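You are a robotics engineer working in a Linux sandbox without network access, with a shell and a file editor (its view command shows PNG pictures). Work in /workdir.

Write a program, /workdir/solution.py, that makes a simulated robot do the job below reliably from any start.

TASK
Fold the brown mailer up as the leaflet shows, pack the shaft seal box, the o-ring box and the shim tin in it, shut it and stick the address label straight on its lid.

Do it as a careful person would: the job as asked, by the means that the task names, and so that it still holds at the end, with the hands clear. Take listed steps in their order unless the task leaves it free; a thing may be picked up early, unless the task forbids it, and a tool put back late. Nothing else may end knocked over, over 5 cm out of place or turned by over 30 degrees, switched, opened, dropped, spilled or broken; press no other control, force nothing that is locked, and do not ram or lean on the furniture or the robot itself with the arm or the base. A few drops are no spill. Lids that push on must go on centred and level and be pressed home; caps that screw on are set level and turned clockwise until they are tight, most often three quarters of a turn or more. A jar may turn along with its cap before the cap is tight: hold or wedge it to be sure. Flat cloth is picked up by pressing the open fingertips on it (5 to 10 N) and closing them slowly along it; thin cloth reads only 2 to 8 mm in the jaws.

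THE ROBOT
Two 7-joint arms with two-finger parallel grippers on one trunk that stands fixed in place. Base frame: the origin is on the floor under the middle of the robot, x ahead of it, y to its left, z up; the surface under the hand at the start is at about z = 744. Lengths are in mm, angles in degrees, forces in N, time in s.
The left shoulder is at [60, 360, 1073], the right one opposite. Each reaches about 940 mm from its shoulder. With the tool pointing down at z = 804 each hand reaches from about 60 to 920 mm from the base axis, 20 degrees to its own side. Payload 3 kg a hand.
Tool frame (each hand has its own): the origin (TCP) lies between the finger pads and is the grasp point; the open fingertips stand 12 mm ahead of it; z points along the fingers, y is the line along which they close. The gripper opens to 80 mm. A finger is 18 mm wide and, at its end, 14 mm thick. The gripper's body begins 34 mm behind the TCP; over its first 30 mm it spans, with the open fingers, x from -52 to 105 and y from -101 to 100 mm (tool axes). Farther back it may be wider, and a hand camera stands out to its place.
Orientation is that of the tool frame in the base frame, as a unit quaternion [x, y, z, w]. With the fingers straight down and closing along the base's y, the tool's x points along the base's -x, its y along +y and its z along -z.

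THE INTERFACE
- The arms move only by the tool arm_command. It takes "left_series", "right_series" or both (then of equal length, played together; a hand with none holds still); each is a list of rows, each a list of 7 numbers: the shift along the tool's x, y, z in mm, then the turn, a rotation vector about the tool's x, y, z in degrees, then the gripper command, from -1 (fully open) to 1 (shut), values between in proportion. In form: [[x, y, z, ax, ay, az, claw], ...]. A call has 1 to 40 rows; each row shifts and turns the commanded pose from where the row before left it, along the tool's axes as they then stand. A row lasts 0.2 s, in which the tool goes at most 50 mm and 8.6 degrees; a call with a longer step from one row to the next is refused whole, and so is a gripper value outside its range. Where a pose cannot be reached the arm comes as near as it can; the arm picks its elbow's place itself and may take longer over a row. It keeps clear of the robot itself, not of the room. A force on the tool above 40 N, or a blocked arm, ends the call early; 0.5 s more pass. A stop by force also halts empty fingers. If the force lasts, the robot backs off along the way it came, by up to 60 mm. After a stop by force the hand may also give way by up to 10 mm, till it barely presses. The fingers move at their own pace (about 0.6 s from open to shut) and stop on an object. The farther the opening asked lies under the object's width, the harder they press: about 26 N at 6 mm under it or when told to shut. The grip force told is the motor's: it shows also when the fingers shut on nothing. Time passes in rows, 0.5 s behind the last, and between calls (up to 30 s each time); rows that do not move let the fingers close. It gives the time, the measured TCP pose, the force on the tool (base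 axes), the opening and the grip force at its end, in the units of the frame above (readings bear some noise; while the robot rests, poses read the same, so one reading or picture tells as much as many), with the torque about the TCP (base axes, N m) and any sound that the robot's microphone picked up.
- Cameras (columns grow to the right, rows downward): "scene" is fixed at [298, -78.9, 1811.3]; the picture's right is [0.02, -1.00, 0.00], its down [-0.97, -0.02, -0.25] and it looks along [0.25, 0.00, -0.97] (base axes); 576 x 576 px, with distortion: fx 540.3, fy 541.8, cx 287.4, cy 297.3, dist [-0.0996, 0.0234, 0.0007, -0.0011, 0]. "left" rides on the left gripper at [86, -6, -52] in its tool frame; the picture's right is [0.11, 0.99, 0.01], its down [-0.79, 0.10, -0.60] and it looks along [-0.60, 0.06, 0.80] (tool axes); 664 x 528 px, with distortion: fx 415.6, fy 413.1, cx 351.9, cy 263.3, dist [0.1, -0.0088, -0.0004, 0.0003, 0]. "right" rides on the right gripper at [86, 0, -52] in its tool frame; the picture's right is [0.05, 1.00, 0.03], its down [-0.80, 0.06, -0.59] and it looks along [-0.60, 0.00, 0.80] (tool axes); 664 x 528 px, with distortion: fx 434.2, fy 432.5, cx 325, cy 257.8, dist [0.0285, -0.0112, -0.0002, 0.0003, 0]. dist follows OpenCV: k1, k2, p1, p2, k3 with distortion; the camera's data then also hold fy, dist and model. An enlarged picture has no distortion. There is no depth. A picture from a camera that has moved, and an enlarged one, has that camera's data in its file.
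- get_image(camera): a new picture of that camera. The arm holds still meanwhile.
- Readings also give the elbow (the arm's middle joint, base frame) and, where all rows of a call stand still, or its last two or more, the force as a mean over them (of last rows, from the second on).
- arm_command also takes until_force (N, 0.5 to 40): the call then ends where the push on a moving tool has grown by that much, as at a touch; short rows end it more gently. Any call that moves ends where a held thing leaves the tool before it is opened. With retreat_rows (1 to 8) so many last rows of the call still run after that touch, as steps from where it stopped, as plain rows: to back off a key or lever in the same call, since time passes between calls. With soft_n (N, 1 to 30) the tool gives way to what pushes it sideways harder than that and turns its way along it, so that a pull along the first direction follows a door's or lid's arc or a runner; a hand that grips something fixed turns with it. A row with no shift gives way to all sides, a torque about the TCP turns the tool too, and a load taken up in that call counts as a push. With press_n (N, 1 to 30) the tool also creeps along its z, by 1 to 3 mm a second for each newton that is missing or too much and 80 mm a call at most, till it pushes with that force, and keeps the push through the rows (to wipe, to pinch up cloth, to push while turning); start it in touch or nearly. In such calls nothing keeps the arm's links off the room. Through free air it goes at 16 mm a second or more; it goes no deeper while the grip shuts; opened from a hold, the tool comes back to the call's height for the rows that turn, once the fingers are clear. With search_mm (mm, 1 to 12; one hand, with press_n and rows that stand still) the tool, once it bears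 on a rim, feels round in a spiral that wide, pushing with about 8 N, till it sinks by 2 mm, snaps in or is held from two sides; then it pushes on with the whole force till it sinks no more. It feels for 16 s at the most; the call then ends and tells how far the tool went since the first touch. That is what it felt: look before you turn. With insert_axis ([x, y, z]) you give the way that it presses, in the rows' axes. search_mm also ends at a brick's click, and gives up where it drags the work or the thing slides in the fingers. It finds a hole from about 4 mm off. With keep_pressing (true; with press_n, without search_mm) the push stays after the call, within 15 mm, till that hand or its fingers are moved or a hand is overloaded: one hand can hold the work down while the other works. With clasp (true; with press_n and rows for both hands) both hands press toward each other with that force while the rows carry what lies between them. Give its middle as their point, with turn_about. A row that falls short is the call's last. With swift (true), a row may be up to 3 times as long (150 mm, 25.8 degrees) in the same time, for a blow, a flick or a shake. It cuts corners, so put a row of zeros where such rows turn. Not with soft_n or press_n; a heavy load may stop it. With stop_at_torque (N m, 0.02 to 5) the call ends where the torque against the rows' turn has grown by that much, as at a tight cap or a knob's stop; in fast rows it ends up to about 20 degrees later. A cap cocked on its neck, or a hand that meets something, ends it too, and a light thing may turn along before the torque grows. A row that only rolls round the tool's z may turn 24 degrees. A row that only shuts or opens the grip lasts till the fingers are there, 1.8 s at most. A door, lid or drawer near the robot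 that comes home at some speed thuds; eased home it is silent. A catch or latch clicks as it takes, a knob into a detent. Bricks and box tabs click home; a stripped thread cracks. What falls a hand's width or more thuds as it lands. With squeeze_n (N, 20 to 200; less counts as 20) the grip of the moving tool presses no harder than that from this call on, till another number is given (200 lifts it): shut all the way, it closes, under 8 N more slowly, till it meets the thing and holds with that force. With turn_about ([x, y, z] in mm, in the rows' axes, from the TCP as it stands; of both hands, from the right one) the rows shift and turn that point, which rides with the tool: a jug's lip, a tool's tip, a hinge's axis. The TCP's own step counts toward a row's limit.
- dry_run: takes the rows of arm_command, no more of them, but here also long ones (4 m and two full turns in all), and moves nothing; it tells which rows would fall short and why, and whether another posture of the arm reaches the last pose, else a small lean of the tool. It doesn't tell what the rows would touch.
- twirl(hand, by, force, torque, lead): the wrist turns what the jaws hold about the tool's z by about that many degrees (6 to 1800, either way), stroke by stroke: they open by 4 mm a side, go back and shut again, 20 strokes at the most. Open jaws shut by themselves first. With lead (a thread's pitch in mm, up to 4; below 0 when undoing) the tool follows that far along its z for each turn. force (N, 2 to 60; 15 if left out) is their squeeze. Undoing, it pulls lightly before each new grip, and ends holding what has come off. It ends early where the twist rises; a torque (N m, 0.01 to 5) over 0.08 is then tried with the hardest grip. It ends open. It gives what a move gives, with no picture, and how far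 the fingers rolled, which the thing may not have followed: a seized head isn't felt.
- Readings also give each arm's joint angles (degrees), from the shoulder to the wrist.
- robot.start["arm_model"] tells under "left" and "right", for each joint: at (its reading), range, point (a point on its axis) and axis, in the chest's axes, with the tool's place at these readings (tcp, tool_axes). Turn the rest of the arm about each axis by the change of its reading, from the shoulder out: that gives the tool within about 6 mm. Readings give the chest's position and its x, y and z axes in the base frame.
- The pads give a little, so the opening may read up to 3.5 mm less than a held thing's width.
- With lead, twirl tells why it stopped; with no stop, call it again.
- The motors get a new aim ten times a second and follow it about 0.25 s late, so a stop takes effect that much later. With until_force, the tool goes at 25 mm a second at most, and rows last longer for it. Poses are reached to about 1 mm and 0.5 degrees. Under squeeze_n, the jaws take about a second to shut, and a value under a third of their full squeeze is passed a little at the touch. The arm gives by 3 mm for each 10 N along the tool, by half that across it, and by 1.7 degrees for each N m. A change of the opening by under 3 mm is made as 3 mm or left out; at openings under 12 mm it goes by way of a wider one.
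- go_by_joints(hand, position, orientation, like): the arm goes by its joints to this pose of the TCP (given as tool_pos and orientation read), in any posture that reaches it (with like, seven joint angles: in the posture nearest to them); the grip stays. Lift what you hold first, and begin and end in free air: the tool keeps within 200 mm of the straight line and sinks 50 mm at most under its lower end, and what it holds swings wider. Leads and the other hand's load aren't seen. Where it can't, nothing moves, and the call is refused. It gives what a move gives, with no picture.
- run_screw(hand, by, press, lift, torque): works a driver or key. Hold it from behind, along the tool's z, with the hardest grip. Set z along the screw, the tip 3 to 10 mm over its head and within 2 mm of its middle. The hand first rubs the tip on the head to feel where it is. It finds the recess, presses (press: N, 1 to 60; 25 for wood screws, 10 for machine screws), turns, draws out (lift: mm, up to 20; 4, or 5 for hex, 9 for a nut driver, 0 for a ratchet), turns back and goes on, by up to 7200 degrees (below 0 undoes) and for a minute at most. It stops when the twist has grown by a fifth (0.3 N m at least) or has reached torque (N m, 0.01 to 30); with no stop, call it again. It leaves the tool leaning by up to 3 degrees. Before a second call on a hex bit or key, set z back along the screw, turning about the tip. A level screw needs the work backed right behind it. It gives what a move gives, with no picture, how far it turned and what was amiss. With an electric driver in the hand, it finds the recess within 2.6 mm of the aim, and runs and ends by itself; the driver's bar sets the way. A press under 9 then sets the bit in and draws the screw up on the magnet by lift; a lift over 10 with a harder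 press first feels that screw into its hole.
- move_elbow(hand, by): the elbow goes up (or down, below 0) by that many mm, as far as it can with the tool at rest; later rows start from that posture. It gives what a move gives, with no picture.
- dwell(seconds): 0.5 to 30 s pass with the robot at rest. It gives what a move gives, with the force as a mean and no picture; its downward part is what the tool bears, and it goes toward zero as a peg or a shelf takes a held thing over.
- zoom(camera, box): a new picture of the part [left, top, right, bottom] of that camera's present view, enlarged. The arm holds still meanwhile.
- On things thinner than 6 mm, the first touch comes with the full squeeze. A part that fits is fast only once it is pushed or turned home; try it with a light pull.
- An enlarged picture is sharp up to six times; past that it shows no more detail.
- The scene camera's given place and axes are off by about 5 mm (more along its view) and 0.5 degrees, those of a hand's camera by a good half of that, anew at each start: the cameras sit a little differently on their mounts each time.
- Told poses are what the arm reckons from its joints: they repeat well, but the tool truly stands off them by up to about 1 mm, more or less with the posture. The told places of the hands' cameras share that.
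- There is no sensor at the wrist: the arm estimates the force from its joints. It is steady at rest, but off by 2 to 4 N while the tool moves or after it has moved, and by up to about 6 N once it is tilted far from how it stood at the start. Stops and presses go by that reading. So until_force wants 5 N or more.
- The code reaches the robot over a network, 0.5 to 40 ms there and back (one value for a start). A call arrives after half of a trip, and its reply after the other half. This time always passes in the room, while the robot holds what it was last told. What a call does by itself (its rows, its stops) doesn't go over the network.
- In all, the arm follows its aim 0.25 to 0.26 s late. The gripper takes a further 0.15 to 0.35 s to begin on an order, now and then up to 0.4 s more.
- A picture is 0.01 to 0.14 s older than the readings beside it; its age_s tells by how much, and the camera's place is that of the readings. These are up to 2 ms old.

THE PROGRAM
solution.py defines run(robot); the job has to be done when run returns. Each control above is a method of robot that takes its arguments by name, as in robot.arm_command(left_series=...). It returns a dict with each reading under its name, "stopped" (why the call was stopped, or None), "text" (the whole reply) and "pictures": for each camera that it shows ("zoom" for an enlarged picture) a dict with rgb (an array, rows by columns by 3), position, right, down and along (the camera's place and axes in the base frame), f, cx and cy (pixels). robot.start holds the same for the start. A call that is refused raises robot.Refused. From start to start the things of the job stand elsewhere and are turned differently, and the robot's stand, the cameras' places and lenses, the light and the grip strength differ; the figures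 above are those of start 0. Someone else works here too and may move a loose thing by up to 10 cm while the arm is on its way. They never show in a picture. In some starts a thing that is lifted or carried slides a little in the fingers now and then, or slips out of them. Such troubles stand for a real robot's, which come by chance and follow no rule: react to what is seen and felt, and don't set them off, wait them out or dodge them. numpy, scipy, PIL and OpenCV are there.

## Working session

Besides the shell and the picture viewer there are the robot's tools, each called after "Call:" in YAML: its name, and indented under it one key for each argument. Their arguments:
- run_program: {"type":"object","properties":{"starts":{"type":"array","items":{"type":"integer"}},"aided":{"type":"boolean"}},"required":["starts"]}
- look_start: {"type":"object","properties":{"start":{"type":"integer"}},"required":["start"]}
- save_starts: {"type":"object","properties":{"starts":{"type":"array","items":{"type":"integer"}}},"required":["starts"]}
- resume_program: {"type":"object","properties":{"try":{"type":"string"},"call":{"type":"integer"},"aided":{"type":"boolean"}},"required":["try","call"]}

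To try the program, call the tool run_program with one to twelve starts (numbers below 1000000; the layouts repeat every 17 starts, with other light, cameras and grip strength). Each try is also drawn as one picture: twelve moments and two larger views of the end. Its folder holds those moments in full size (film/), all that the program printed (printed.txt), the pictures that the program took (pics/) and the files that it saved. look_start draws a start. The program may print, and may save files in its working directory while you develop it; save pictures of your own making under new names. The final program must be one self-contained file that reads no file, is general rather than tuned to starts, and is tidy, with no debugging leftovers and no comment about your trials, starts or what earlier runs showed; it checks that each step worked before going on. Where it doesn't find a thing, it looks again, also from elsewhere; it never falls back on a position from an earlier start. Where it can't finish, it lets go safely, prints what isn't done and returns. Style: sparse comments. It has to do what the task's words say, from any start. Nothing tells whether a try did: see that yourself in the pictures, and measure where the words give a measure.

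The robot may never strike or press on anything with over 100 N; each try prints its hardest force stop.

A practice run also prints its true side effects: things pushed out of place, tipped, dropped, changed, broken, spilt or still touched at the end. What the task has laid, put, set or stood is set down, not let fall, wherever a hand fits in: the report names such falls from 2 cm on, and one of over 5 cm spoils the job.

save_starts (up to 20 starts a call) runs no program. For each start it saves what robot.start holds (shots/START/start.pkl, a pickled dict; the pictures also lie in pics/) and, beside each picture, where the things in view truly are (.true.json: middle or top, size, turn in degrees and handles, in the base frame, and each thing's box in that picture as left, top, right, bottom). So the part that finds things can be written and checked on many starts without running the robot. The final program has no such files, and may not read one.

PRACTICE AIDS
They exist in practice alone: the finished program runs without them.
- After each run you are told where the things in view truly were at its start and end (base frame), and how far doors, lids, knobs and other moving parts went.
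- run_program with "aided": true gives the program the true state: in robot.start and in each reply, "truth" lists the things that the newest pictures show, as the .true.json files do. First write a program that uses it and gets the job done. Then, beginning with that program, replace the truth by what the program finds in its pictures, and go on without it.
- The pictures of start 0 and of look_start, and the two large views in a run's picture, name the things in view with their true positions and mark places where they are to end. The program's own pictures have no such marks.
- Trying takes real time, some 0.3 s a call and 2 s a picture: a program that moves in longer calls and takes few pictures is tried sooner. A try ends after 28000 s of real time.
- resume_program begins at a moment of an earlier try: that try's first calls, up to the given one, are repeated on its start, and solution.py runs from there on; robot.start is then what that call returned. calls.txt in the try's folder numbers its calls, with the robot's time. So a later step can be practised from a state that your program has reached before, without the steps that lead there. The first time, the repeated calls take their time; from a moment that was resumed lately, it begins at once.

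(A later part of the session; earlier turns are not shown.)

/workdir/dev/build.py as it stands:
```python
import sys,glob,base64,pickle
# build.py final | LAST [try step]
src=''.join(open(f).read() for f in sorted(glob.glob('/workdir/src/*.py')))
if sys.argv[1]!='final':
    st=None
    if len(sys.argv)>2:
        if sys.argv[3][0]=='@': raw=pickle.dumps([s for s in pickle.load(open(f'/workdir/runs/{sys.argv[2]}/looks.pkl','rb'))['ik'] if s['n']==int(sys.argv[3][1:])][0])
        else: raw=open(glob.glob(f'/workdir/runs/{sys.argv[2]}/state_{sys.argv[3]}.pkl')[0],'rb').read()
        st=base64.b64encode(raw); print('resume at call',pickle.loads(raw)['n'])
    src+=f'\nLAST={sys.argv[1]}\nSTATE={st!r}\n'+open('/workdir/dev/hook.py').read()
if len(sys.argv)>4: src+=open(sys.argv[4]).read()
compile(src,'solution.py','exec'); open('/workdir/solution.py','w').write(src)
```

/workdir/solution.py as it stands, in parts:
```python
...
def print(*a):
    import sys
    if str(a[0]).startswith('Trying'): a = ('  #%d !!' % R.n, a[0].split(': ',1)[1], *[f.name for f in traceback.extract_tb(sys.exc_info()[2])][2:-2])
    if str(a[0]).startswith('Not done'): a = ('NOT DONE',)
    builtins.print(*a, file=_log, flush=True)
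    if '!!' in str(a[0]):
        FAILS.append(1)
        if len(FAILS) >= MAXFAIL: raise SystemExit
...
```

```bash
cd /workdir && python3 dev/build.py final && awk 'length>120' solution.py | wc -l && python3 -c "import solution; print('ok')" && cp solution.py tmp/final_120.py && cat src/a_geom.py src/b_arms.py
```

```text
0
ok
"""Folds a roll-end mailer from its flat blank, packs three parts in it, shuts it and labels it.

Lengths are in mm and angles in degrees; poses are 4 x 4 matrices. The mailer's frame lies in the
middle of its floor panel, with x to its right, y toward the lid's hinge and z up.
"""
import itertools
import re
from contextlib import contextmanager, suppress

import cv2
import numpy as np
from scipy.spatial.transform import Rotation

HANDS = ("left", "right")
OTHER = {"left": "right", "right": "left"}
OUTWARD = {"left": 1, "right": -1}
X, Y, Z = np.eye(3)


class Trouble(Exception):
    """A step went wrong; it may be tried again."""


class OutOfReach(Trouble):
    """An arm fell short of a pose."""


class Slipped(Trouble):
    """A part left the jaws on its way."""


class Stuck(Exception):
    """The job cannot go on."""


def require(condition, failure):
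    if not condition:
        raise Trouble(failure)


# ---------------------------------------------------------------- geometry

def unit(v):
    v = np.asarray(v, float)
    return v / np.linalg.norm(v, axis=-1, keepdims=True)


def cs(angle):
    return np.cos(np.radians(angle)), np.sin(np.radians(angle))


def wrap(angle, period=360):
    return (angle + period / 2) % period - period / 2


def rot(axis, angle):
    x, y, z = unit(axis)
    c, s = cs(angle)
    K = np.array([[0, -z, y], [z, 0, -x], [-y, x, 0]])
    return np.eye(3) + s * K + (1 - c) * K @ K


def pose(p=(0, 0, 0), R=np.eye(3)):
    T = np.eye(4)
    T[:3, :3], T[:3, 3] = R, p
    return T


def level(x, y, z, yaw):
    return pose((x, y, z), rot(Z, yaw))


def yaw_of(T):
    return np.degrees(np.arctan2(T[1, 0], T[0, 0]))


def hinge(point, axis, angle):
    R = rot(axis, angle)
    return pose(point - R @ point, R)


def inv(T):
    return pose(-T[:3, :3].T @ T[:3, 3], T[:3, :3].T)


def apply(T, points):
    return np.asarray(points, float) @ T[:3, :3].T + T[:3, 3]


def shift(T, x=0, y=0, z=0):
    return pose((x, y, z)) @ T


def up(T, by):
    return shift(T, z=by)


def back(T, by):
    return T @ pose(-by * Z)


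def step(A, B):
    D = inv(A) @ B
    return D[:3, 3], Rotation.from_matrix(D[:3, :3]).as_rotvec(degrees=True)


def nudge(six):
    return pose(six[:3], Rotation.from_rotvec(six[3:], degrees=True).as_matrix())


def arc(f, a, b, pitch=8):
    return [f(v) for v in np.linspace(a, b, 1 + max(1, int(np.ceil(abs(b - a) / pitch))))[1:]]


def aimed(z, x):
    z = unit(z)
    x = unit(x - z * np.dot(x, z))
    return np.column_stack([x, np.cross(z, x), z])


def hand(point, camera=(0, -1), lean=(0, 0), at=(0, 0, 12)):
    """The pose that puts the tool's point `at` on `point`, fingers down, the wrist leaning toward `lean`."""
    R = aimed(-Z, np.array([*camera, 0.0]))
    if np.any(lean):
        R = rot((-lean[1], lean[0], 0), np.hypot(*lean)) @ R
    return pose(point - R @ at, R)


class Slab:
    """A convex outline in the xy plane, extruded from z = low to high."""

    def __init__(self, outline, low, high, pitch=6):
        P = np.array(outline, float)
        P = P[cv2.convexHull(P.astype(np.float32), returnPoints=False).ravel()]
        foot, top = (np.c_[P, np.full(len(P), z)] for z in (low, high))
        sides = unit(np.cross(np.roll(top, -1, 0) - top, Z))
        self.corners = np.vstack([foot, top])
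        self.normals = np.vstack([sides, Z, -Z])
        self.offsets = (self.corners @ self.normals.T).max(0)
        samples = []
        for i, side in enumerate(sides):
            j = (i + 1) % len(P)
            for a, b, face in ((top[i], top[j], Z), (foot[i], foot[j], -Z), (foot[i], top[i], sides[i - 1])):
                n = int(np.linalg.norm(b - a) / pitch + 0.3)
                samples += [(a + (b - a) * (k + 0.5) / n, side, face) for k in range(n)]
        self.edge, self.side, self.face = np.array(samples).transpose(1, 0, 2)

    def distance(self, points):
        return (points @ self.normals.T - self.offsets).max(-1)

    def hides(self, eye, points):
        """Which of the points lie behind the slab, as seen from the eye."""
        rate = (points - eye) @ self.normals.T + 1e-9
        t = (self.offsets - self.normals @ eye) / rate
        enter = np.where(rate < 0, t, 0).max(-1).clip(0)
        return enter < np.where(rate > 0, t, 1).min(-1).clip(max=1)


def block(length, width, low, high, pitch=3):
    return Slab([(a * length / 2, b * width / 2) for a in (-1, 1) for b in (-1, 1)], low, high, pitch)


def disc(diameter, low, high):
    return Slab(np.transpose(cs(np.arange(0, 360, 10))) * diameter / 2, low, high, 3)


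# ---------------------------------------------------------------- the mailer

def mailer_panels():
    """name: (parent, a point of the crease, the way from the crease into the panel, slab)"""
    def both(*half):
        return [(s * x, y) for x, y in half for s in (1, -1)]

    panels = {
        "floor": (None, (0, 0), (0, 1), both((93, -59), (93, 59))),
        "front": ("floor", (0, -59), (0, -1), both((90, -121.5), (90, -59))),
        "back": ("floor", (0, 59), (0, 1), both((90, 59), (90, 122))),
        "lid": ("back", (0, 122), (0, 1), both((82.3, 122), (82.3, 236.4))),
        "tuck": ("lid", (0, 236.4), (0, 1),
                 both((77, 236.4), (77, 271), (75.3, 279), (70.6, 286.2), (63.4, 291), (55, 292.6))),
    }
    ear = [(89.7, 62), (140, 62), (143.7, 66), (143.7, 104), (119, 117.5), (89.7, 119.5)]
    wing = [(82.3, 124.5), (90, 125.6), (100, 130), (109, 136.5), (118, 146), (126, 156.5), (135.3, 172),
            (135.3, 210.5), (82.3, 229.7)]
    for s in (1, -1):
        for name, parent, outline in (
                ("front ear", "front", [(x, -y) for x, y in ear]),
                ("back ear", "back", ear),
                ("wing", "lid", wing),
                ("side", "floor", [(93, -60.3), (156.2, -60.3), (156.2, 60.3), (93, 60.3)]),
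                ("rim", ("side", s), [(156.2, -56.4), (162.8, -56), (162.8, 56), (156.2, 56.4)]),
                ("liner", ("rim", s), [(162.8, -56), (222.8, -53), (222.8, 53), (162.8, 56)])):
            panels[name, s] = (parent, (s * outline[0][0], 0), (s, 0), [(s * x, y) for x, y in outline])
    return {name: (parent, np.r_[point, 0.0], np.cross(np.r_[way, 0], Z), Slab(outline, -1.5, 1.5))
            for name, (parent, point, way, outline) in panels.items()}


PANELS = mailer_panels()


def panel_frames(M, folds):
    frames = {None: M}
    for name, (parent, point, axis, _) in PANELS.items():
        angle = folds.get(name)
        frames[name] = frames[parent] @ hinge(point, axis, angle) if angle else frames[parent]
    return frames


def mailer_body(M, folds):
    frames = panel_frames(M, folds)
    return [(panel[3], frames[name]) for name, panel in PANELS.items()]


# ---------------------------------------------------------------- the arms

HAND_BALLS = np.array([(0, y, -56, 22) for y in np.linspace(-81, 81, 7)]
                      + [(0, y, -76, 29) for y in np.linspace(-72, 72, 5)]
                      + [(97, -5, -62, 22), (97, 5, -62, 22), (60, 0, -84, 14), (-38, 0, -64, 21), (0, 0, -135, 48)])
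FINGER_BALLS = np.array([(0, s * y, z, r) for s in (1, -1) for y, z, r in ((8, 3, 9), (10, -10, 11), (12, -25, 13))])


def hand_balls(tools, gap):
    balls = np.vstack([FINGER_BALLS + np.sign(FINGER_BALLS) * [0, gap / 2, 0, 0], HAND_BALLS])
    centres = balls[:, :3] @ tools[:, :3, :3].transpose(0, 2, 1) + tools[:, None, :3, 3]
    return np.dstack([centres, np.tile(balls[:, 3], (len(tools), 1))])


def clearance(balls, body):
    """For each set of balls (x, y, z, radius), its distance from a list of placed slabs."""
    least = np.full(len(balls), 999.0)
    for slab, T in body:
        least = np.minimum(least, (slab.distance(apply(inv(T), balls[..., :3])) - balls[..., 3]).min(1))
    return least


def apart(a, b):
    squares = ((a[..., :3] ** 2).sum(-1)[:, :, None] + (b[..., :3] ** 2).sum(-1)[:, None]
               - 2 * a[..., :3] @ b[..., :3].transpose(0, 2, 1))
    return (np.sqrt(squares.clip(0)) - a[:, :, None, 3] - b[:, None, :, 3]).min((1, 2))


class Chain:
    """One arm's kinematics, for many postures at once."""

    EASY = np.array([-18, 50, 57, 128, -65, 50, 10.0])
    PULL = np.array([0.05, 0.4, 0.4, 0.05, 0.3, 0.2, 0.03])
    ROOMY = np.array([16, 34, 16, 16, 16, 18, 16])

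    def __init__(self, start, name):
        model = start["arm_model"][name]
        chest = pose(start["chest position"], Rotation.from_matrix(np.transpose(start["chest axes"])).as_matrix())
        self.zero = np.array(model["at"])
        self.low, self.high = np.transpose(model["range"])
        self.least = np.maximum(self.low, [-180, 0, -180, 42, -180, 0, -165])  # shoulder, elbow and wrist flip over
        self.most = self.high - [0, 0, 0, 12, 0, 0, 0]  # the forearm nears the shoulder before the elbow's stop
        self.points, self.axes = apply(chest, model["point"]), unit(model["axis"]) @ chest[:3, :3].T
        self.tool = chest @ pose(model["tcp"], Rotation.from_matrix(np.transpose(model["tool_axes"])).as_matrix())
        self.shoulder = self.balls(self.EASY[None], 0)[:, len(HAND_BALLS) + len(FINGER_BALLS):][:, :3]

    def forward(self, q):
        turns = Rotation.from_rotvec(((q - self.zero)[..., None] * self.axes).reshape(-1, 3), degrees=True)
        turns = turns.as_matrix().reshape(-1, 7, 3, 3)
        T, points, axes = np.tile(np.eye(4), (len(q), 1, 1)), [], []
        for j in range(7):
            points.append(T[:, :3, :3] @ self.points[j] + T[:, :3, 3])
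            axes.append(T[:, :3, :3] @ self.axes[j])
            T[:, :3, :3] = T[:, :3, :3] @ turns[:, j]
            T[:, :3, 3] = points[j] - T[:, :3, :3] @ self.points[j]
        return T @ self.tool, np.stack(points, 1), np.stack(axes, 1)

    def solve(self, goals, q=None, rounds=45):
        """Joint angles for the poses, and by how much they miss. Many rounds also ease the posture."""
        goals = np.asarray(goals)
        q = np.tile(self.EASY if q is None else q, (len(goals), 1))
        for left in range(rounds, 0, -1):
            T, points, axes = self.forward(q)
            twist = Rotation.from_matrix(goals[:, :3, :3] @ T[:, :3, :3].transpose(0, 2, 1)).as_rotvec()
            error = np.c_[(goals[:, :3, 3] - T[:, :3, 3]) / 300, twist][..., None]
            Jt = np.dstack([np.cross(axes, T[:, None, :3, 3] - points) / 300, axes])
            J = Jt.transpose(0, 2, 1)
            ease = self.PULL * (self.EASY - q) + 4 * (q.clip(self.least + 22, self.high - 22) - q)
            ease = np.radians(ease)[..., None] * 0.2 * (left > 6)
            change = np.degrees(ease + Jt @ np.linalg.solve(J @ Jt + 1e-3 * np.eye(6), error - J @ ease))[..., 0]
            q = (q + change * 20 / np.abs(change).max(1, keepdims=True).clip(20)).clip(self.low, self.high)
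        return q, 300 * np.linalg.norm(error, axis=(1, 2))

    def follow(self, q, path):
        """Joint angles along the path, by how much they miss, and the rows at which the elbow has to swing."""
        angles, misses, pauses, limits = [], [], [], self.ROOMY
        for row, T in enumerate(path):
            (q,), (miss,) = self.solve([T], q, 3)
            cramped = self.margins(q) < limits
            if cramped.any():
                (eased,), (error,) = self.solve([T], q, 30)
                if (self.margins(eased) - self.margins(q))[cramped].max() > 3:
                    q, miss = eased, error
                    pauses.append(row)
                limits = np.minimum(self.ROOMY, self.margins(q) - 2)
            angles.append(q)
            misses.append(miss)
        return np.array(angles), np.array(misses), pauses

    def curve(self, q, a, b):
        """Poses between a, which is near the posture q, and b as the joints turn evenly."""
        ends = self.solve([a], q, 6)[0][0], self.solve([b], rounds=20)[0][0]
        return self.forward(np.linspace(*ends, 6)[1:-1])[0]

    def margins(self, q):
        return np.minimum(q - self.least, self.most - q) * [1, 1, 1, 2, 1, 1, 1]

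    def slack(self, q):
        return self.margins(q).min(-1)

    def balls(self, q, gap, tools=None):
        T, P, A = self.forward(q)
        T = T if tools is None else np.asarray(tools)
        z = T[:, :3, 2]
        forearm = A[:, 4] * np.sign((A[:, 4] * (P[:, 4] - P[:, 3])).sum(1, keepdims=True))
        links = ((P[:, 0] - 200 * Z, P[:, 0], 70, 3), (P[:, 1], P[:, 2], 66, 5), (P[:, 3], P[:, 3], 68, 1),
                 (P[:, 4] - 384 * forearm, P[:, 4], 60, 8), (P[:, 4] - 30 * A[:, 5], P[:, 4] + 30 * A[:, 5], 60, 2),
                 (T[:, :3, 3] - 242 * z, T[:, :3, 3] - 162 * z, 50, 3))
        arm = [np.dstack([np.linspace(a, b, n, axis=1), np.full((len(q), n), r)]) for a, b, r, n in links]
        return np.concatenate([hand_balls(T, gap)] + arm, 1)


class Arms:
    """Moves the hands along poses, clear of each other and of the hard things in `fixtures`."""

    def __init__(self, robot):
        self.robot, self.reading = robot, robot.start
        self.chain = {h: Chain(robot.start, h) for h in HANDS}
        self.aim = {h: self.at(h) for h in HANDS}
        self.gap = {h: min(self.width(h), 80) for h in HANDS}
        self.fixtures = {"stand": (block(330, 1000, -60, 0, 50), pose(self.chain["left"].points[0] * Z - 333 * Z))}
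        self.table = 760
        self.heard = ""

    def at(self, h):
        return pose(self.reading[h + "_tool_pos"], Rotation.from_quat(self.reading[h + "_orientation"]).as_matrix())

    def joints(self, h):
        return np.array(self.reading[h + "_joint angles"], float)

    def width(self, h):
        return self.reading[h + "_grip_width"]

    def balls(self, h):
        return self.chain[h].balls(self.joints(h)[None], self.width(h), [self.at(h)])

    def room(self, h, balls, body):
        return np.minimum(apart(balls, self.balls(OTHER[h])), clearance(balls, [*self.fixtures.values(), *body]))

    def sweep(self, paths):
        """Each arm's balls along the paths, and the room left at each step."""
        balls = {h: self.balls(h) for h in HANDS}
        for h, path in paths.items():
            balls[h] = self.chain[h].balls(self.chain[h].follow(self.joints(h), path)[0], self.gap[h], path)
        room = apart(*balls.values())
        for h in paths:
            room = np.minimum(room, clearance(balls[h], self.fixtures.values()))
        return balls, room

    def split(self, ways, mm, deg):
        """Cuts ways of equal length into rows, the hands keeping time."""
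        paths = {h: [self.aim[h]] for h in ways}
        count = len(next(iter(ways.values())))
        for i, (far, wide) in enumerate(zip(np.broadcast_to(mm, count), np.broadcast_to(deg, count))):
            steps = {h: np.concatenate(step(paths[h][-1], ways[h][i])) for h in ways}
            n = int(1 + max(max(np.linalg.norm(d[:3]) / far, np.linalg.norm(d[3:]) / wide) for d in steps.values()))
            for h, path in paths.items():
                path += [path[-1] @ nudge(steps[h] * (k + 1) / n) for k in range(n)]
        return {h: path[1:] for h, path in paths.items()}

    def move(self, ways, mm=45, deg=8, gap=None, rest=0, **options):
        if gap is not None:
            self.gap.update({h: float(np.clip(gap, 0, 80)) for h in ways})
        paths = self.split(ways, mm, deg)
        balls, room = self.sweep({h: [self.aim[h]] + path for h, path in paths.items()})
        require(room.min() > min(-12, room[0] - 4), "an arm has no room to move")
        low = np.min([(balls[h][..., 2] - balls[h][..., 3]).min(1) for h in paths], 0) - self.table
        tight = (np.minimum(room[1:], room[:-1]) < 35) | (low[1:] < 12)
        paths = self.split(paths, np.where(tight, 16, 49), np.where(tight, 4.1, 8.5))
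        paths = {h: path + path[-1:] * rest for h, path in paths.items()}
        intended, stops = dict(self.aim), 0
        while any(paths.values()):
            count = min([self.prepare(h, path[:40]) for h, path in paths.items()])
            done = self.play({h: path[:count] for h, path in paths.items()}, options)
            intended.update({h: path[done - 1] for h, path in paths.items() if h in ways})
            paths = {h: path[done:] for h, path in paths.items()}
            if self.reading["stopped"]:
                stops += 1
                require(stops < 4 and not re.search("other arm|outside", self.reading["stopped"]), "an arm is blocked")
                if stops > 1 and "robot's body" in self.reading["stopped"]:
                    raise OutOfReach("an arm is too near the robot's body")
                # A stop slackens both hands: creep back to where they were, then go on.
                count = 1 + len(next(iter(paths.values())))
                pace = np.where(np.arange(count) < 3, 2.5, 49)
                paths = self.split({h: [T] + paths[h] if h in ways else [T] * count for h, T in intended.items()},
                                   pace, pace.clip(0, 8.5))

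    def prepare(self, h, path):
        """Gets the elbow ready for the path and tells how many of its rows the arm can then follow."""
        _, misses, pauses = self.chain[h].follow(self.joints(h), path)
        if 0 in pauses:
            self.swing_elbow(h, path[0])
        if misses[0] > 25:
            raise OutOfReach("a pose is out of reach")
        return min([row for row in [*pauses, *np.flatnonzero(misses > 25)] if row] + [len(path)])

    def play(self, paths, options):
        """Sends one call and tells how many of its rows are done."""
        def off(h, T):
            return np.abs(np.concatenate(step(self.at(h), T))).max()

        series = {}
        for h, path in paths.items():
            series[h + "_series"] = [np.r_[np.concatenate(step(A, B)), 1 - self.gap[h] / 40].tolist()
                                     for A, B in zip([self.aim[h]] + path, path)]
        self.note(self.robot.arm_command(**series, **options))
        if self.reading["stopped"]:
            row = re.search(r"row (\d+)", self.reading["stopped"])
            return min(max(1, int(row[1]) - 1), len(path)) if row else len(path)
        short = [h for h, path in paths.items() if h + " hand out of reach" in self.reading["text"]
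                 or off(h, path[-1]) > 8 + 0.3 * np.linalg.norm(self.reading[h + "_ft_force"])]
        self.aim.update({h: self.at(h) if h in short else path[-1] for h, path in paths.items()})
        if any(off(h, paths[h][-1]) > 8 for h in short):
            raise OutOfReach("a pose was out of reach")
        return len(path)

    def note(self, reading):
        self.reading = reading
        self.heard += reading.get("heard") or ""
        if reading["stopped"]:
            self.aim = {h: self.at(h) for h in HANDS}

    def go(self, h, way=None, **how):
        way = self.aim[h] if way is None else way
        self.move({h: np.reshape(way, (-1, 4, 4))}, **how)

    def feel(self, tools):
        """Presses the fingertips on a surface that they should just touch, and tells how much higher it is."""
        self.move({h: [up(T, 10)] for h, T in tools.items()}, mm=30)
        self.move({h: [up(T, -5)] for h, T in tools.items()}, mm=0.8, rest=2)
        return {h: self.at(h)[2, 3] - T[2, 3] for h, T in tools.items()}

    def choose(self, h, ways, gap, body):
        """The first way that is in reach and clear of the body, else the least bad."""
        faults = []
        for way in ways:
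            path = [self.aim[h]] + self.split({h: way}, 25, 8)[h]
            q, miss, _ = self.chain[h].follow(self.joints(h), path)
            room = self.room(h, self.chain[h].balls(q, gap, path), body)
            count = 4 * np.arange(len(room))
            wanted = np.minimum(25, np.minimum(room[0] + count, room[-1] + count[::-1]) - 5)
            slack = self.chain[h].slack(q)
            lacks = ((wanted - room).max() / 4, 2 * (wanted.clip(max=2) - room).max(), (miss.max() - 5) / 3,
                     min(8, slack[0]) - slack.min())
            faults.append(np.linalg.norm(np.clip(lacks, 0, None)))
            if faults[-1] == 0:
                break
        return ways[int(np.argmin(faults))]

    def swing_elbow(self, h, T):
        """Moves the elbow up or down to where it is best for the nearby pose T."""
        chain = self.chain[h]
        postures = np.vstack([chain.solve([T], self.joints(h), rounds)[0] for rounds in (4, 8, 45)])
        start, first, end = chain.forward(postures)[1][:, 3, 2]
        worthwhile = np.abs(postures[2] - postures[0]).max() > min(chain.slack(postures[0]) - 12, 14)
        if worthwhile and (first - start) * (end - start) > 0:
            with suppress(self.robot.Refused):
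                self.note(self.robot.move_elbow(hand=h, by=float(end - start)))

    def unwind(self, h, T, body, stretch=0):
        """Goes by the joints to the easiest posture at the pose T, if that is a change and safe; tells if it did."""
        chain, now = self.chain[h], self.joints(h)
        (easy,), (miss,) = chain.solve([T])
        if miss > 2 or chain.slack(easy) < 4 or np.abs(easy - now).max() < 25:
            return False
        # An elbow that is stretched on the way keeps the hand high.
        postures = np.array([q - stretch * np.eye(7)[3] for q in (now, easy) if stretch] + [easy])
        balls = chain.balls(np.vstack(np.linspace([now, *postures[:-1]], postures, 15, axis=1)), self.gap[h])
        room = self.room(h, balls, body).clip(max=(balls[..., 2] - balls[..., 3]).min(1) - self.table)
        if room.min() < (0 if stretch else min(20, room[0] - 2)):
            return False
        for q, tool in zip(postures, [*chain.forward(postures)[0][:-1], T]):
            try:
                self.note(self.robot.go_by_joints(hand=h, position=tool[:3, 3].tolist(), like=q.tolist(),
                                                  orientation=Rotation.from_matrix(tool[:3, :3]).as_quat().tolist()))
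            except self.robot.Refused:
                return False
            require(not self.reading["stopped"], "an arm was stopped")
            self.aim[h] = tool
        return True

    def strain(self, tools, gaps):
        """How awkward each set of hand poses is (0 is easy, 20 is hardly possible), and the arms' balls."""
        cost, balls = 0, {}
        for h, poses in tools.items():
            q, miss = self.chain[h].solve(poses, rounds=30)
            balls[h] = self.chain[h].balls(q, gaps[h], poses)
            cost += ((20 - self.chain[h].slack(q)).clip(0) / 3) ** 2 + 10 * (miss - 1).clip(0, 10)
            room = clearance(balls[h], self.fixtures.values())
            cost += ((30 - room).clip(0) / 6) ** 2 + 4 * (4 - room).clip(0)
            cost += ((75 - apart(balls[h], self.chain[OTHER[h]].shoulder)).clip(0) / 6) ** 2
        if len(balls) > 1:
            cost += ((20 - apart(*balls.values())).clip(0) / 6) ** 2
        return cost, np.concatenate(list(balls.values()), 1)
```

```bash
cd /workdir && cat src/f_job.py
```

```text
# ---------------------------------------------------------------- the job

def slide(bench, route):
    """Slides the flat blank, caged between two fingertips, as far along the route as one cage reaches."""
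    arms, options = bench.arms, []
    cameras = [cs(angle) for angle in range(0, 360, 30)]

    def worth(cost):
        count = np.argmax(np.r_[cost, np.inf] > max(16, cost[0] + 4))
        return count - 0.1 * cost[:count].mean() - 3 * max(0, cost[0] - 21) - 200 * (count < 2), count

    for cage in CAGES:
        tips = {}
        for h, corner in zip(HANDS, cage):
            tips[h] = corner, max(cameras, key=lambda camera: worth(
                arms.strain({h: route @ cage_tip(corner, camera, 2)}, {h: 0})[0]
                + 3 - 3 * OUTWARD[h] * route[:, 1, :2] @ camera))
        tools = {h: route @ cage_tip(*tips[h], 2) for h in HANDS}
        cost = arms.strain(tools, dict.fromkeys(HANDS, 0))[0]
        cost += 60 * (0.6 - unit((tools["left"] - tools["right"])[:, :3, 3])[:, 1]).clip(0)
        options.append((worth(cost), tips))
    (score, count), tips = max(options, key=lambda option: option[0])
    require(score > -150, "there is no way to slide the blank")

    def at(frames, play, height):
        frames = np.reshape(frames, (-1, 4, 4))
        return {h: up(frames @ cage_tip(*tips[h], play), height + bench.felt.get(h, 0)) for h in HANDS}

    bench.make_room(np.vstack([hand_balls(T, 0) for T in at(route[:count], 7, 0).values()]), 12)
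    bench.stand_back()
    for h, T in at(route[0], 7, 50).items():
        bench.travel(h, T[0], 0)
    bench.look()
    if np.abs(np.concatenate(step(bench.M, route[0]))).max() > 6:
        return
    if unfelt := {h: T[0] for h, T in at(bench.M, 7, 0).items() if h not in bench.felt}:
        # A tip that is far off has come down on the card or past the table's edge.
        bench.felt.update({h: rise for h, rise in arms.feel(unfelt).items() if abs(rise) < 1.8})
    arms.move(at(bench.M, 7, 8), mm=20)
    arms.move(at(bench.M, 7, 1.2), mm=2, rest=1)
    stations = [bench.M, *route[1:count]]
    for i in range(0, count, 4):
        arms.move(at(stations[i:i + 4], 2, 1.2), mm=5, deg=2)
        bench.M = stations[i:i + 4][-1]
        if any(arms.at(h)[2, 3] > arms.aim[h][2, 3] + 1.3 for h in HANDS):  # a tip has ridden up on the card
            break
    arms.move(at(bench.M, 6, 4), mm=3)
    arms.move(at(bench.M, 6, 30), mm=15)
    bench.stand_back()
    bench.look()


def raise_front_wall(bench):
    script = front_script(128)
    plans = []
    for side in (1, -1):
        lip = pose((55 * side, -121.5, 0))
        places = [bench.table @ level(-25, y, 1.5, yaw) @ inv(lip) for y in range(-300, 400, 20)
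                  for yaw in (-100, -90, -80)]
        moments = key_moments(script, side) + key_moments([work(cage_tip((1, -1), (1, 0), 2))], side)
        plans.append((*bench.best_place(moments, [M for M in places if M[1, 3] > -130]), side, lip, moments))
    goal, _, side, lip, moments = min(plans, key=lambda plan: plan[1])
    for _ in range(8):
        offset, turn = step(bench.M, goal)
        if np.linalg.norm(offset) < 15 and abs(turn[2]) < 5 and -35 < bench.depth((bench.M @ lip)[:3, 3]) < -18:
            break
        route = bench.route(goal @ pose(4 * unit(-step(goal, bench.M)[0] * [1, 1, 0])))  # the cage has some play
        bench.clear_for(route, moments, 40)
        slide(bench, route)
    else:
        raise Trouble("the blank does not come to the table's edge")
    crew = Crew(bench, side)
    bench.stand_back()
    with crew.folding({"front": (75, 0, 110)}):
        crew.play(script)
    require(bench.folds["front"] > 60, "the front wall does not stand")


def easier_crew(bench, grip, script, sequels=([],)):
    """The crew for a script, and the one of some sets of later moments that goes best with it."""
    def cost(crew, later):
        moments = key_moments([hold(grip)] + script, crew.side) + later
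        return bench.best_place(moments)[1] + min(crew.reach_cost(grip), 16)

    return min(((Crew(bench, side), later) for side in (1, -1) for later in sequels), key=lambda pair: cost(*pair))


def raise_back_wall(bench):
    folds = bench.folds
    creasing = {side: key_moments(back_over_script(42, 156), side) for side in (1, -1)}

    def grip():
        return front_grip(folds["front"], lean=-5)

    if folds["back"] < 25:
        crew, later = easier_crew(bench, grip(), back_lift_script(folds["front"]), creasing.values())
        crew.take(grip, back_lift_script(folds["front"]), later)
        with crew.folding({"back": (40, 0, 90)}):
            crew.play(back_lift_script(crew.front))
        require(folds["back"] > 25, "the back wall did not come up")
    crew = Crew(bench, min(creasing, key=lambda side: bench.rate(bench.M[None], creasing[side])[0]))
    with crew.folding({"back": (88, 20, 125), "lid": (4, -15, 50), "front": (folds["front"], 40, 110),
                       ("back ear", 1): (-14,), ("back ear", -1): (-14,)}):
        crew.play(back_over_script(min(folds["back"], 80), 156 if folds["back"] < 65 else 159))
    require(80 < folds["back"] < 108, "the back wall does not stand")


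def lock_tabs(crew):
    """Holds the liner upright in jaws that just touch it and pushes its tabs into their slots."""
    arms, gap = crew.bench.arms, 9
    for depth in (15, 13, 12, 11, 11, 10, 10, 10, 9, 9):
        if "click" not in arms.heard:
            crew.play([work(astride(10), gap=gap, rest=4), work(astride(10, depth), mm=2, rest=3)])
            gap = np.clip(gap + (-1 if arms.width(crew.hands[WORKER]) > 9.9 else 1), 5, 10)
            crew.play([work(astride(10), gap=16, rest=2)])
    crew.play([work(gap=40), work(astride(12, 120))])
    require("click" in arms.heard, "the side wall's tabs did not click home")


def fold_side(bench, side):
    folds, crew = bench.folds, Crew(bench, side)
    second = folds["rim", -side] > 75
    if folds["rim", side] > 75 and folds["side", side] > 82:
        return
    foot, front = (-94, 90) if second else (-226, 87)
    plan = ear_script(-1, 88) + ear_script(1, 88) + side_script(front, foot) + roll_script(48)
    plan += lid_back_script(4) if second else lid_forward_script(4)
    crew.take(lambda: front_grip(front), plan, press=4, front=front)
    with crew.folding({"back": (87, 66, 100), "lid": (-12 if second else 4, -35, 25), "tuck": (5, -20, 30),
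                       ("front ear", side): (84, 0, 130), ("back ear", side): (84, -16, 130)}):
        if second and folds["lid"] > -6:
            crew.play(lid_back_script(folds["lid"]))
            folds["lid"] = -12
        for end, name, wall in ((-1, "front ear", min(front, 89)), (1, "back ear", min(folds["back"], 90))):
            if folds[name, side] < 60:
                crew.play(ear_script(end, wall))
        if not second:
            crew.play(lid_forward_script(folds["lid"]))
    require(min(folds["front ear", side], folds["back ear", side]) > 60, "an ear is not folded in")
    if folds["side", side] < 28:
        with crew.folding({("side", side): (48, 0, 95)}):
            crew.play(side_script(front, foot))
        require(folds["side", side] > 28, "the side wall did not come up")
    with crew.folding({"front": (90,), "back": (88,), ("front ear", side): (90,), ("back ear", side): (90,),
                       ("side", side): (90, 30, 95)}):
        bench.arms.heard = ""
        crew.play((roll_script if folds["liner", side] < 35 else reroll_script)(folds["side", side]))
        folds.update({("side", side): 51, ("rim", side): 45, ("liner", side): 65})
        lock_tabs(crew)
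        folds.update({(name, side): 90 for name in ("side", "rim", "liner")})
        crew.play(leave(front_grip(90)))
    require(folds["side", side] > 82, "the side wall is not locked")


def lid_angle(folds):
    return folds["lid"] + folds["back"] - 88


def crease_tuck(bench):
    folds = bench.folds

    def script():
        return tuck_script(lid_angle(folds), folds["tuck"], 134 if folds["tuck"] < 40 else 137)

    crew, _ = easier_crew(bench, SIDE_GRIP, script())
    crew.take(lambda: SIDE_GRIP, script(), press=4)
    with crew.folding({"lid": (-72, -105, 10), "tuck": (78, 0, 125)}):
        crew.play(script() + leave(SIDE_GRIP))
    require(folds["tuck"] > 65 and folds["lid"] < -50, "the tuck flap is not creased")


def crease_wing(bench, side):
    folds, crew = bench.folds, Crew(bench, side)

    def script():
        return wing_script(lid_angle(folds), 160 if folds["wing", side] < 40 else 165)

    crew.take(lambda: UPRIGHT_GRIP, [hold([SIDE_GRIP, UPRIGHT_GRIP])] * (side > 0) + script(), press=4)
    with crew.folding({"lid": (folds["lid"], -105, -40), ("wing", side): (88, 0, 125)}):
        crew.play(script() + leave(UPRIGHT_GRIP))
    require(folds["wing", side] > 80, "a wing of the lid is not creased")


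def make_way(bench, part):
    """Draws the mailer away from a part."""
    toward = unit(apply(inv(bench.M), part.T[:3, 3]) * [1, 1, 0])
    crew = Crew(bench, 1 if toward[0] > 0 else -1)
    places = [bench.M @ pose(-100 * rot(Z, angle) @ toward) for angle in range(-60, 61, 20)]
    crew.carry(lambda: UPRIGHT_GRIP, bench.best_place(crew.approach(UPRIGHT_GRIP), places)[0])
    crew.play(leave(UPRIGHT_GRIP) + [LOOK])


def put_in(bench, part):
    seal, rings, tin = bench.parts
    slots = {seal: (-27, 56.5 - seal.size[:2].mean() / 2, 4), rings: (31, -5, 0),
             tin: (-27, 55.5 - seal.size[:2].mean() - tin.size[1] / 2, 4)}
    x, y, play = slots[part]
    if not bench.pick(part):
        make_way(bench, part)
        require(bench.pick(part), f"the {part.name} lies too close to the mailer")
    start = part.T @ part.grip
    over = hand((x, y - play, 95))
    lifted = bench.above(start, bench.z + 125 - start[2, 3])
    bench.bring(bench.above(start, 30), mm=25)
    turn = np.mean([90 + wrap(yaw_of(T) - 90) for T in (start, bench.M @ over)])
    ways = [[lifted, hand(apply(bench.M, (-150, by, 110)), cs(turn)), bench.M @ over] for by in (-60, -25, 10)]
    bench.bring(bench.arms.choose("left", ways, 80, bench.mailer()), mm=35)
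    bench.look()
    bench.bring(bench.M @ np.array([over, hand((x, y - play, 36))]), mm=20)
    bench.bring(bench.M @ np.array([hand((x, y - play, 21.5)), hand((x, y, 21.5))]), mm=5, rest=1)
    bench.release()
    bench.arms.go("left", bench.M @ np.array([hand((x, y, 80)), hand((x, 0, 130))]), mm=25)


def pack(bench, part):
    try:
        put_in(bench, part)
    except Slipped as mishap:
        print(f"While packing, {mishap}")
    view = bench.peer("left", bench.M[:3, 3], -bench.M[:2, 1], -22, 260)
    found = part.find([view], apply(bench.M, 1.5 * Z), (130, 130), lift=1)
    bench.look()
    require(found and (np.abs(apply(inv(bench.M), part.T[:3, 3])[:2]) < (70, 45)).all(),
            f"the {part.name} is not in the mailer")
    bench.loose.remove(part)


def shut_lid(bench):
    folds, crew = bench.folds, Crew(bench, 1)
    script = shut_script if lid_angle(folds) < 10 else reshut_script
    if script is shut_script:
        bench.label.grip = side, swivel = label_reach(bench)
        labelling = key_moments(sum(label_scripts(LABEL_X * side, 0, swivel), []) + press_script(LABEL_X * side), side)
        crew.take(lambda: SIDE_GRIP, script(lid_angle(folds)), labelling, press=4)
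    shut = {"lid": (90, -70, 92), "tuck": (90, 50, 92), "back": (90,), ("wing", 1): (90,), ("wing", -1): (90,)}
    with crew.folding(shut, {"lid": 45, "tuck": 68}):
        if lid_angle(folds) < 80:
            crew.play(script(lid_angle(folds)))
    require(lid_angle(folds) > 80, "the lid is not shut")


def label_reach(bench):
    """Which side's hand fetches the label, and how far it turns about its closing line to reach the feeder."""
    arms, swivels, options = bench.arms, np.arange(0, 56, 5), []
    for side, h in ((1, "right"), (-1, "left")):
        chain, cost = arms.chain[h], swivels / 10 - side
        for y, z, away in ((-28, 7, 0), (-28, 7, 50), (0, 100, 0)):
            tools = mirrored([back(label_hand(0, y, z, swivel), away) for swivel in swivels], side)
            q, miss = chain.solve(bench.label.T @ tools)
            balls = chain.balls(q, 46)
            room = np.minimum(clearance(balls, [arms.fixtures["stand"]]), apart(balls, arms.chain[OTHER[h]].shoulder))
            cost += (18 - chain.slack(q)).clip(0) + miss + (25 - room).clip(0)
            cost += (np.abs(q - chain.EASY).max(1) - 130).clip(0)
        options.append((cost.min(), side, swivels[cost.argmin()]))
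    return min(options)[1:]


def peel_label(bench):
    arms, label = bench.arms, bench.label
    bench.stand_back()
    before = label.T
    views = [bench.peer("right", before[:3, 3], camera, 0, 230) for camera in ((0, -1), (-1, -0.5))]
    require(label.find(views, before[:3, 3], (170, 170), lift=3), "the label is not on its feeder")
    if label.T[:3, 0] @ before[:3, 0] < 0:
        label.T = label.T @ level(0, 0, 0, 180)
    bench.note_feeder()
    if np.linalg.norm(step(before, label.T)[0]) > 30:
        label.grip = label_reach(bench)
    side, swivel = label.grip
    h = HANDS[::-side][WORKER]

    def at(y, z):
        return label.T @ mirrored(label_hand(0, y, z, swivel), side)[0]

    if h == "left":
        bench.travel("right", hand((330, -720, 1070), (-0.34, -0.94)))
    bench.travel(h, up(back(at(-28, 7), 50), 10), 46)
    del arms.fixtures["label"]
    feeder = arms.fixtures.pop("feeder")
    try:
        arms.go(h, [back(at(-28, 7), 40), at(-28, 7)], mm=12)
        for gap, y, z in ((12, -28, 7), (12, -23, 14), (0, -23, 14)):
            arms.go(h, at(y, z), gap=gap, mm=4, rest=3)
        arms.go(h, at(-3, 64), mm=5, rest=1)
        bench.carried = label
        arms.go(h, at(0, 110), mm=25)
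    finally:
        arms.fixtures["feeder"] = feeder


def label_skew(bench, crew, swivel):
    """Shows the label to the other hand's camera and tells how far it sits aside, ahead and turned in the jaws."""
    shown = up(label_lay(LABEL_X * crew.side, swivel, 71), 30)
    root = pose(apply(bench.M @ mirrored(shown, crew.side)[0], 12 * Z), bench.M[:3, :3])

    def build(x):
        return bench.label.outline(bench.label.size, root @ pose(R=rot(X, x[4])) @ level(*x[:4]) @ pose(28.5 * Y))

    for camera, lean in (((-0.6, 1), -5), ((-1, 0.4), 5), ((-0.3, 1), 10)):
        crew.play([work(shown, gap=0, far=True),
                   hold(bench.gaze((LABEL_X * crew.side, 8, 125), camera, lean, 320), gap=80, far=True)])
        x, share, count = fit([bench.view(crew.hands[HOLDER])], whiteness, build, (0, 0, 0, 0, -45), (8, 8, 1, 12, 3),
                              (16, 8, 4, 2))
        if share > 0.5 and count > 20:
            return x[[0, 1, 3]]
    bench.carried = None
    raise Trouble("the label is not in the jaws")


def stick_label(bench):
    label = bench.label
    if bench.carried is not label:
        peel_label(bench)
    side, swivel = label.grip
    crew = Crew(bench, side)
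    aside, ahead, turned = label_skew(bench, crew, swivel)
    laying, leaving = label_scripts(side * (LABEL_X - aside), np.clip(1.5 - ahead, -12, 12), swivel - side * turned)
    crew.play(laying)
    bench.carried = None
    try:
        crew.play(leaving)
    except Trouble:
        bench.stand_back()


def press_home(bench):
    """Presses label and lid down and measures the label, whose slope tells whether the lid stays shut."""
    label, (side, _) = bench.label, bench.label.grip

    def build(x):
        return label.outline(label.size, bench.M @ hinge(59 * Y + 63 * Z, X, -x[3]) @ level(x[0], x[1], 64.5, x[2]))

    Crew(bench, side).play(press_script(side * LABEL_X))
    bench.stand_back()
    bench.look()
    top, label.colour = apply(bench.M, (LABEL_X, 0, 64.5)), whiteness
    views = [bench.peer("right", top, (0, -1), -15, 240), bench.view("left")]
    require(label.find(views, top, (120, 120), lift=3), "the label is not seen on the lid")
    seen = inv(bench.M) @ label.T
    x, y, turn, gape = fit(views, whiteness, build, (*seen[:2, 3], yaw_of(seen), 0), (9, 9, 5, 8), (12, 8, 5, 3, 2))[0]
    require(gape < 1, "the lid springs up")
    require(abs(x) < 50 and abs(y) < 14 and abs(wrap(turn, 180)) < 5, "the label is askew")


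def let_go(bench, keep=None):
    arms = bench.arms
    if bench.carried in bench.parts:
        bench.set_down(bench.carried.T)
    if keep is None or bench.carried is not keep:
        for h in HANDS:
            if arms.gap[h] == 0 and arms.width(h) > 1:
                arms.go(h, gap=arms.width(h) + 20, rest=3, squeeze_n=200)
        bench.stand_back()


def plan(bench):
    return [("find the things", Bench.survey),
            ("raise the front wall", raise_front_wall),
            ("raise the back wall", raise_back_wall),
            ("fold and lock the right side", fold_side, 1),
            ("fold and lock the left side", fold_side, -1),
            ("crease the tuck flap", crease_tuck),
            ("crease the left wing", crease_wing, -1),
            ("crease the right wing", crease_wing, 1),
            *[(f"pack the {part.name}", pack, part) for part in bench.parts],
            ("shut the lid", shut_lid),
            ("lay the label on the lid", stick_label),
            ("press label and lid down", press_home)]


def persist(bench, name, action, *details):
    """Tries a step until it works, or the same thing has gone wrong three times."""
    troubles = []
    while len(troubles) < 9 and all(troubles.count(trouble) < 3 for trouble in troubles):
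        try:
            if troubles:
                let_go(bench, bench.label)
                if bench.table is not None:
                    bench.look()
            return action(bench, *details)
        except (Trouble, ValueError, bench.robot.Refused) as trouble:
            print(f"Trying to {name}: {trouble}")
            troubles.append(str(trouble))
    raise Stuck


def run(robot):
    bench = Bench(robot)
    steps = plan(bench)
    try:
        while steps:
            persist(bench, *steps[0])
            steps.pop(0)
    except Stuck:
        print("Not done:", "; ".join(name for name, *_ in steps))
    with suppress(Stuck):
        persist(bench, "let go", let_go)
```

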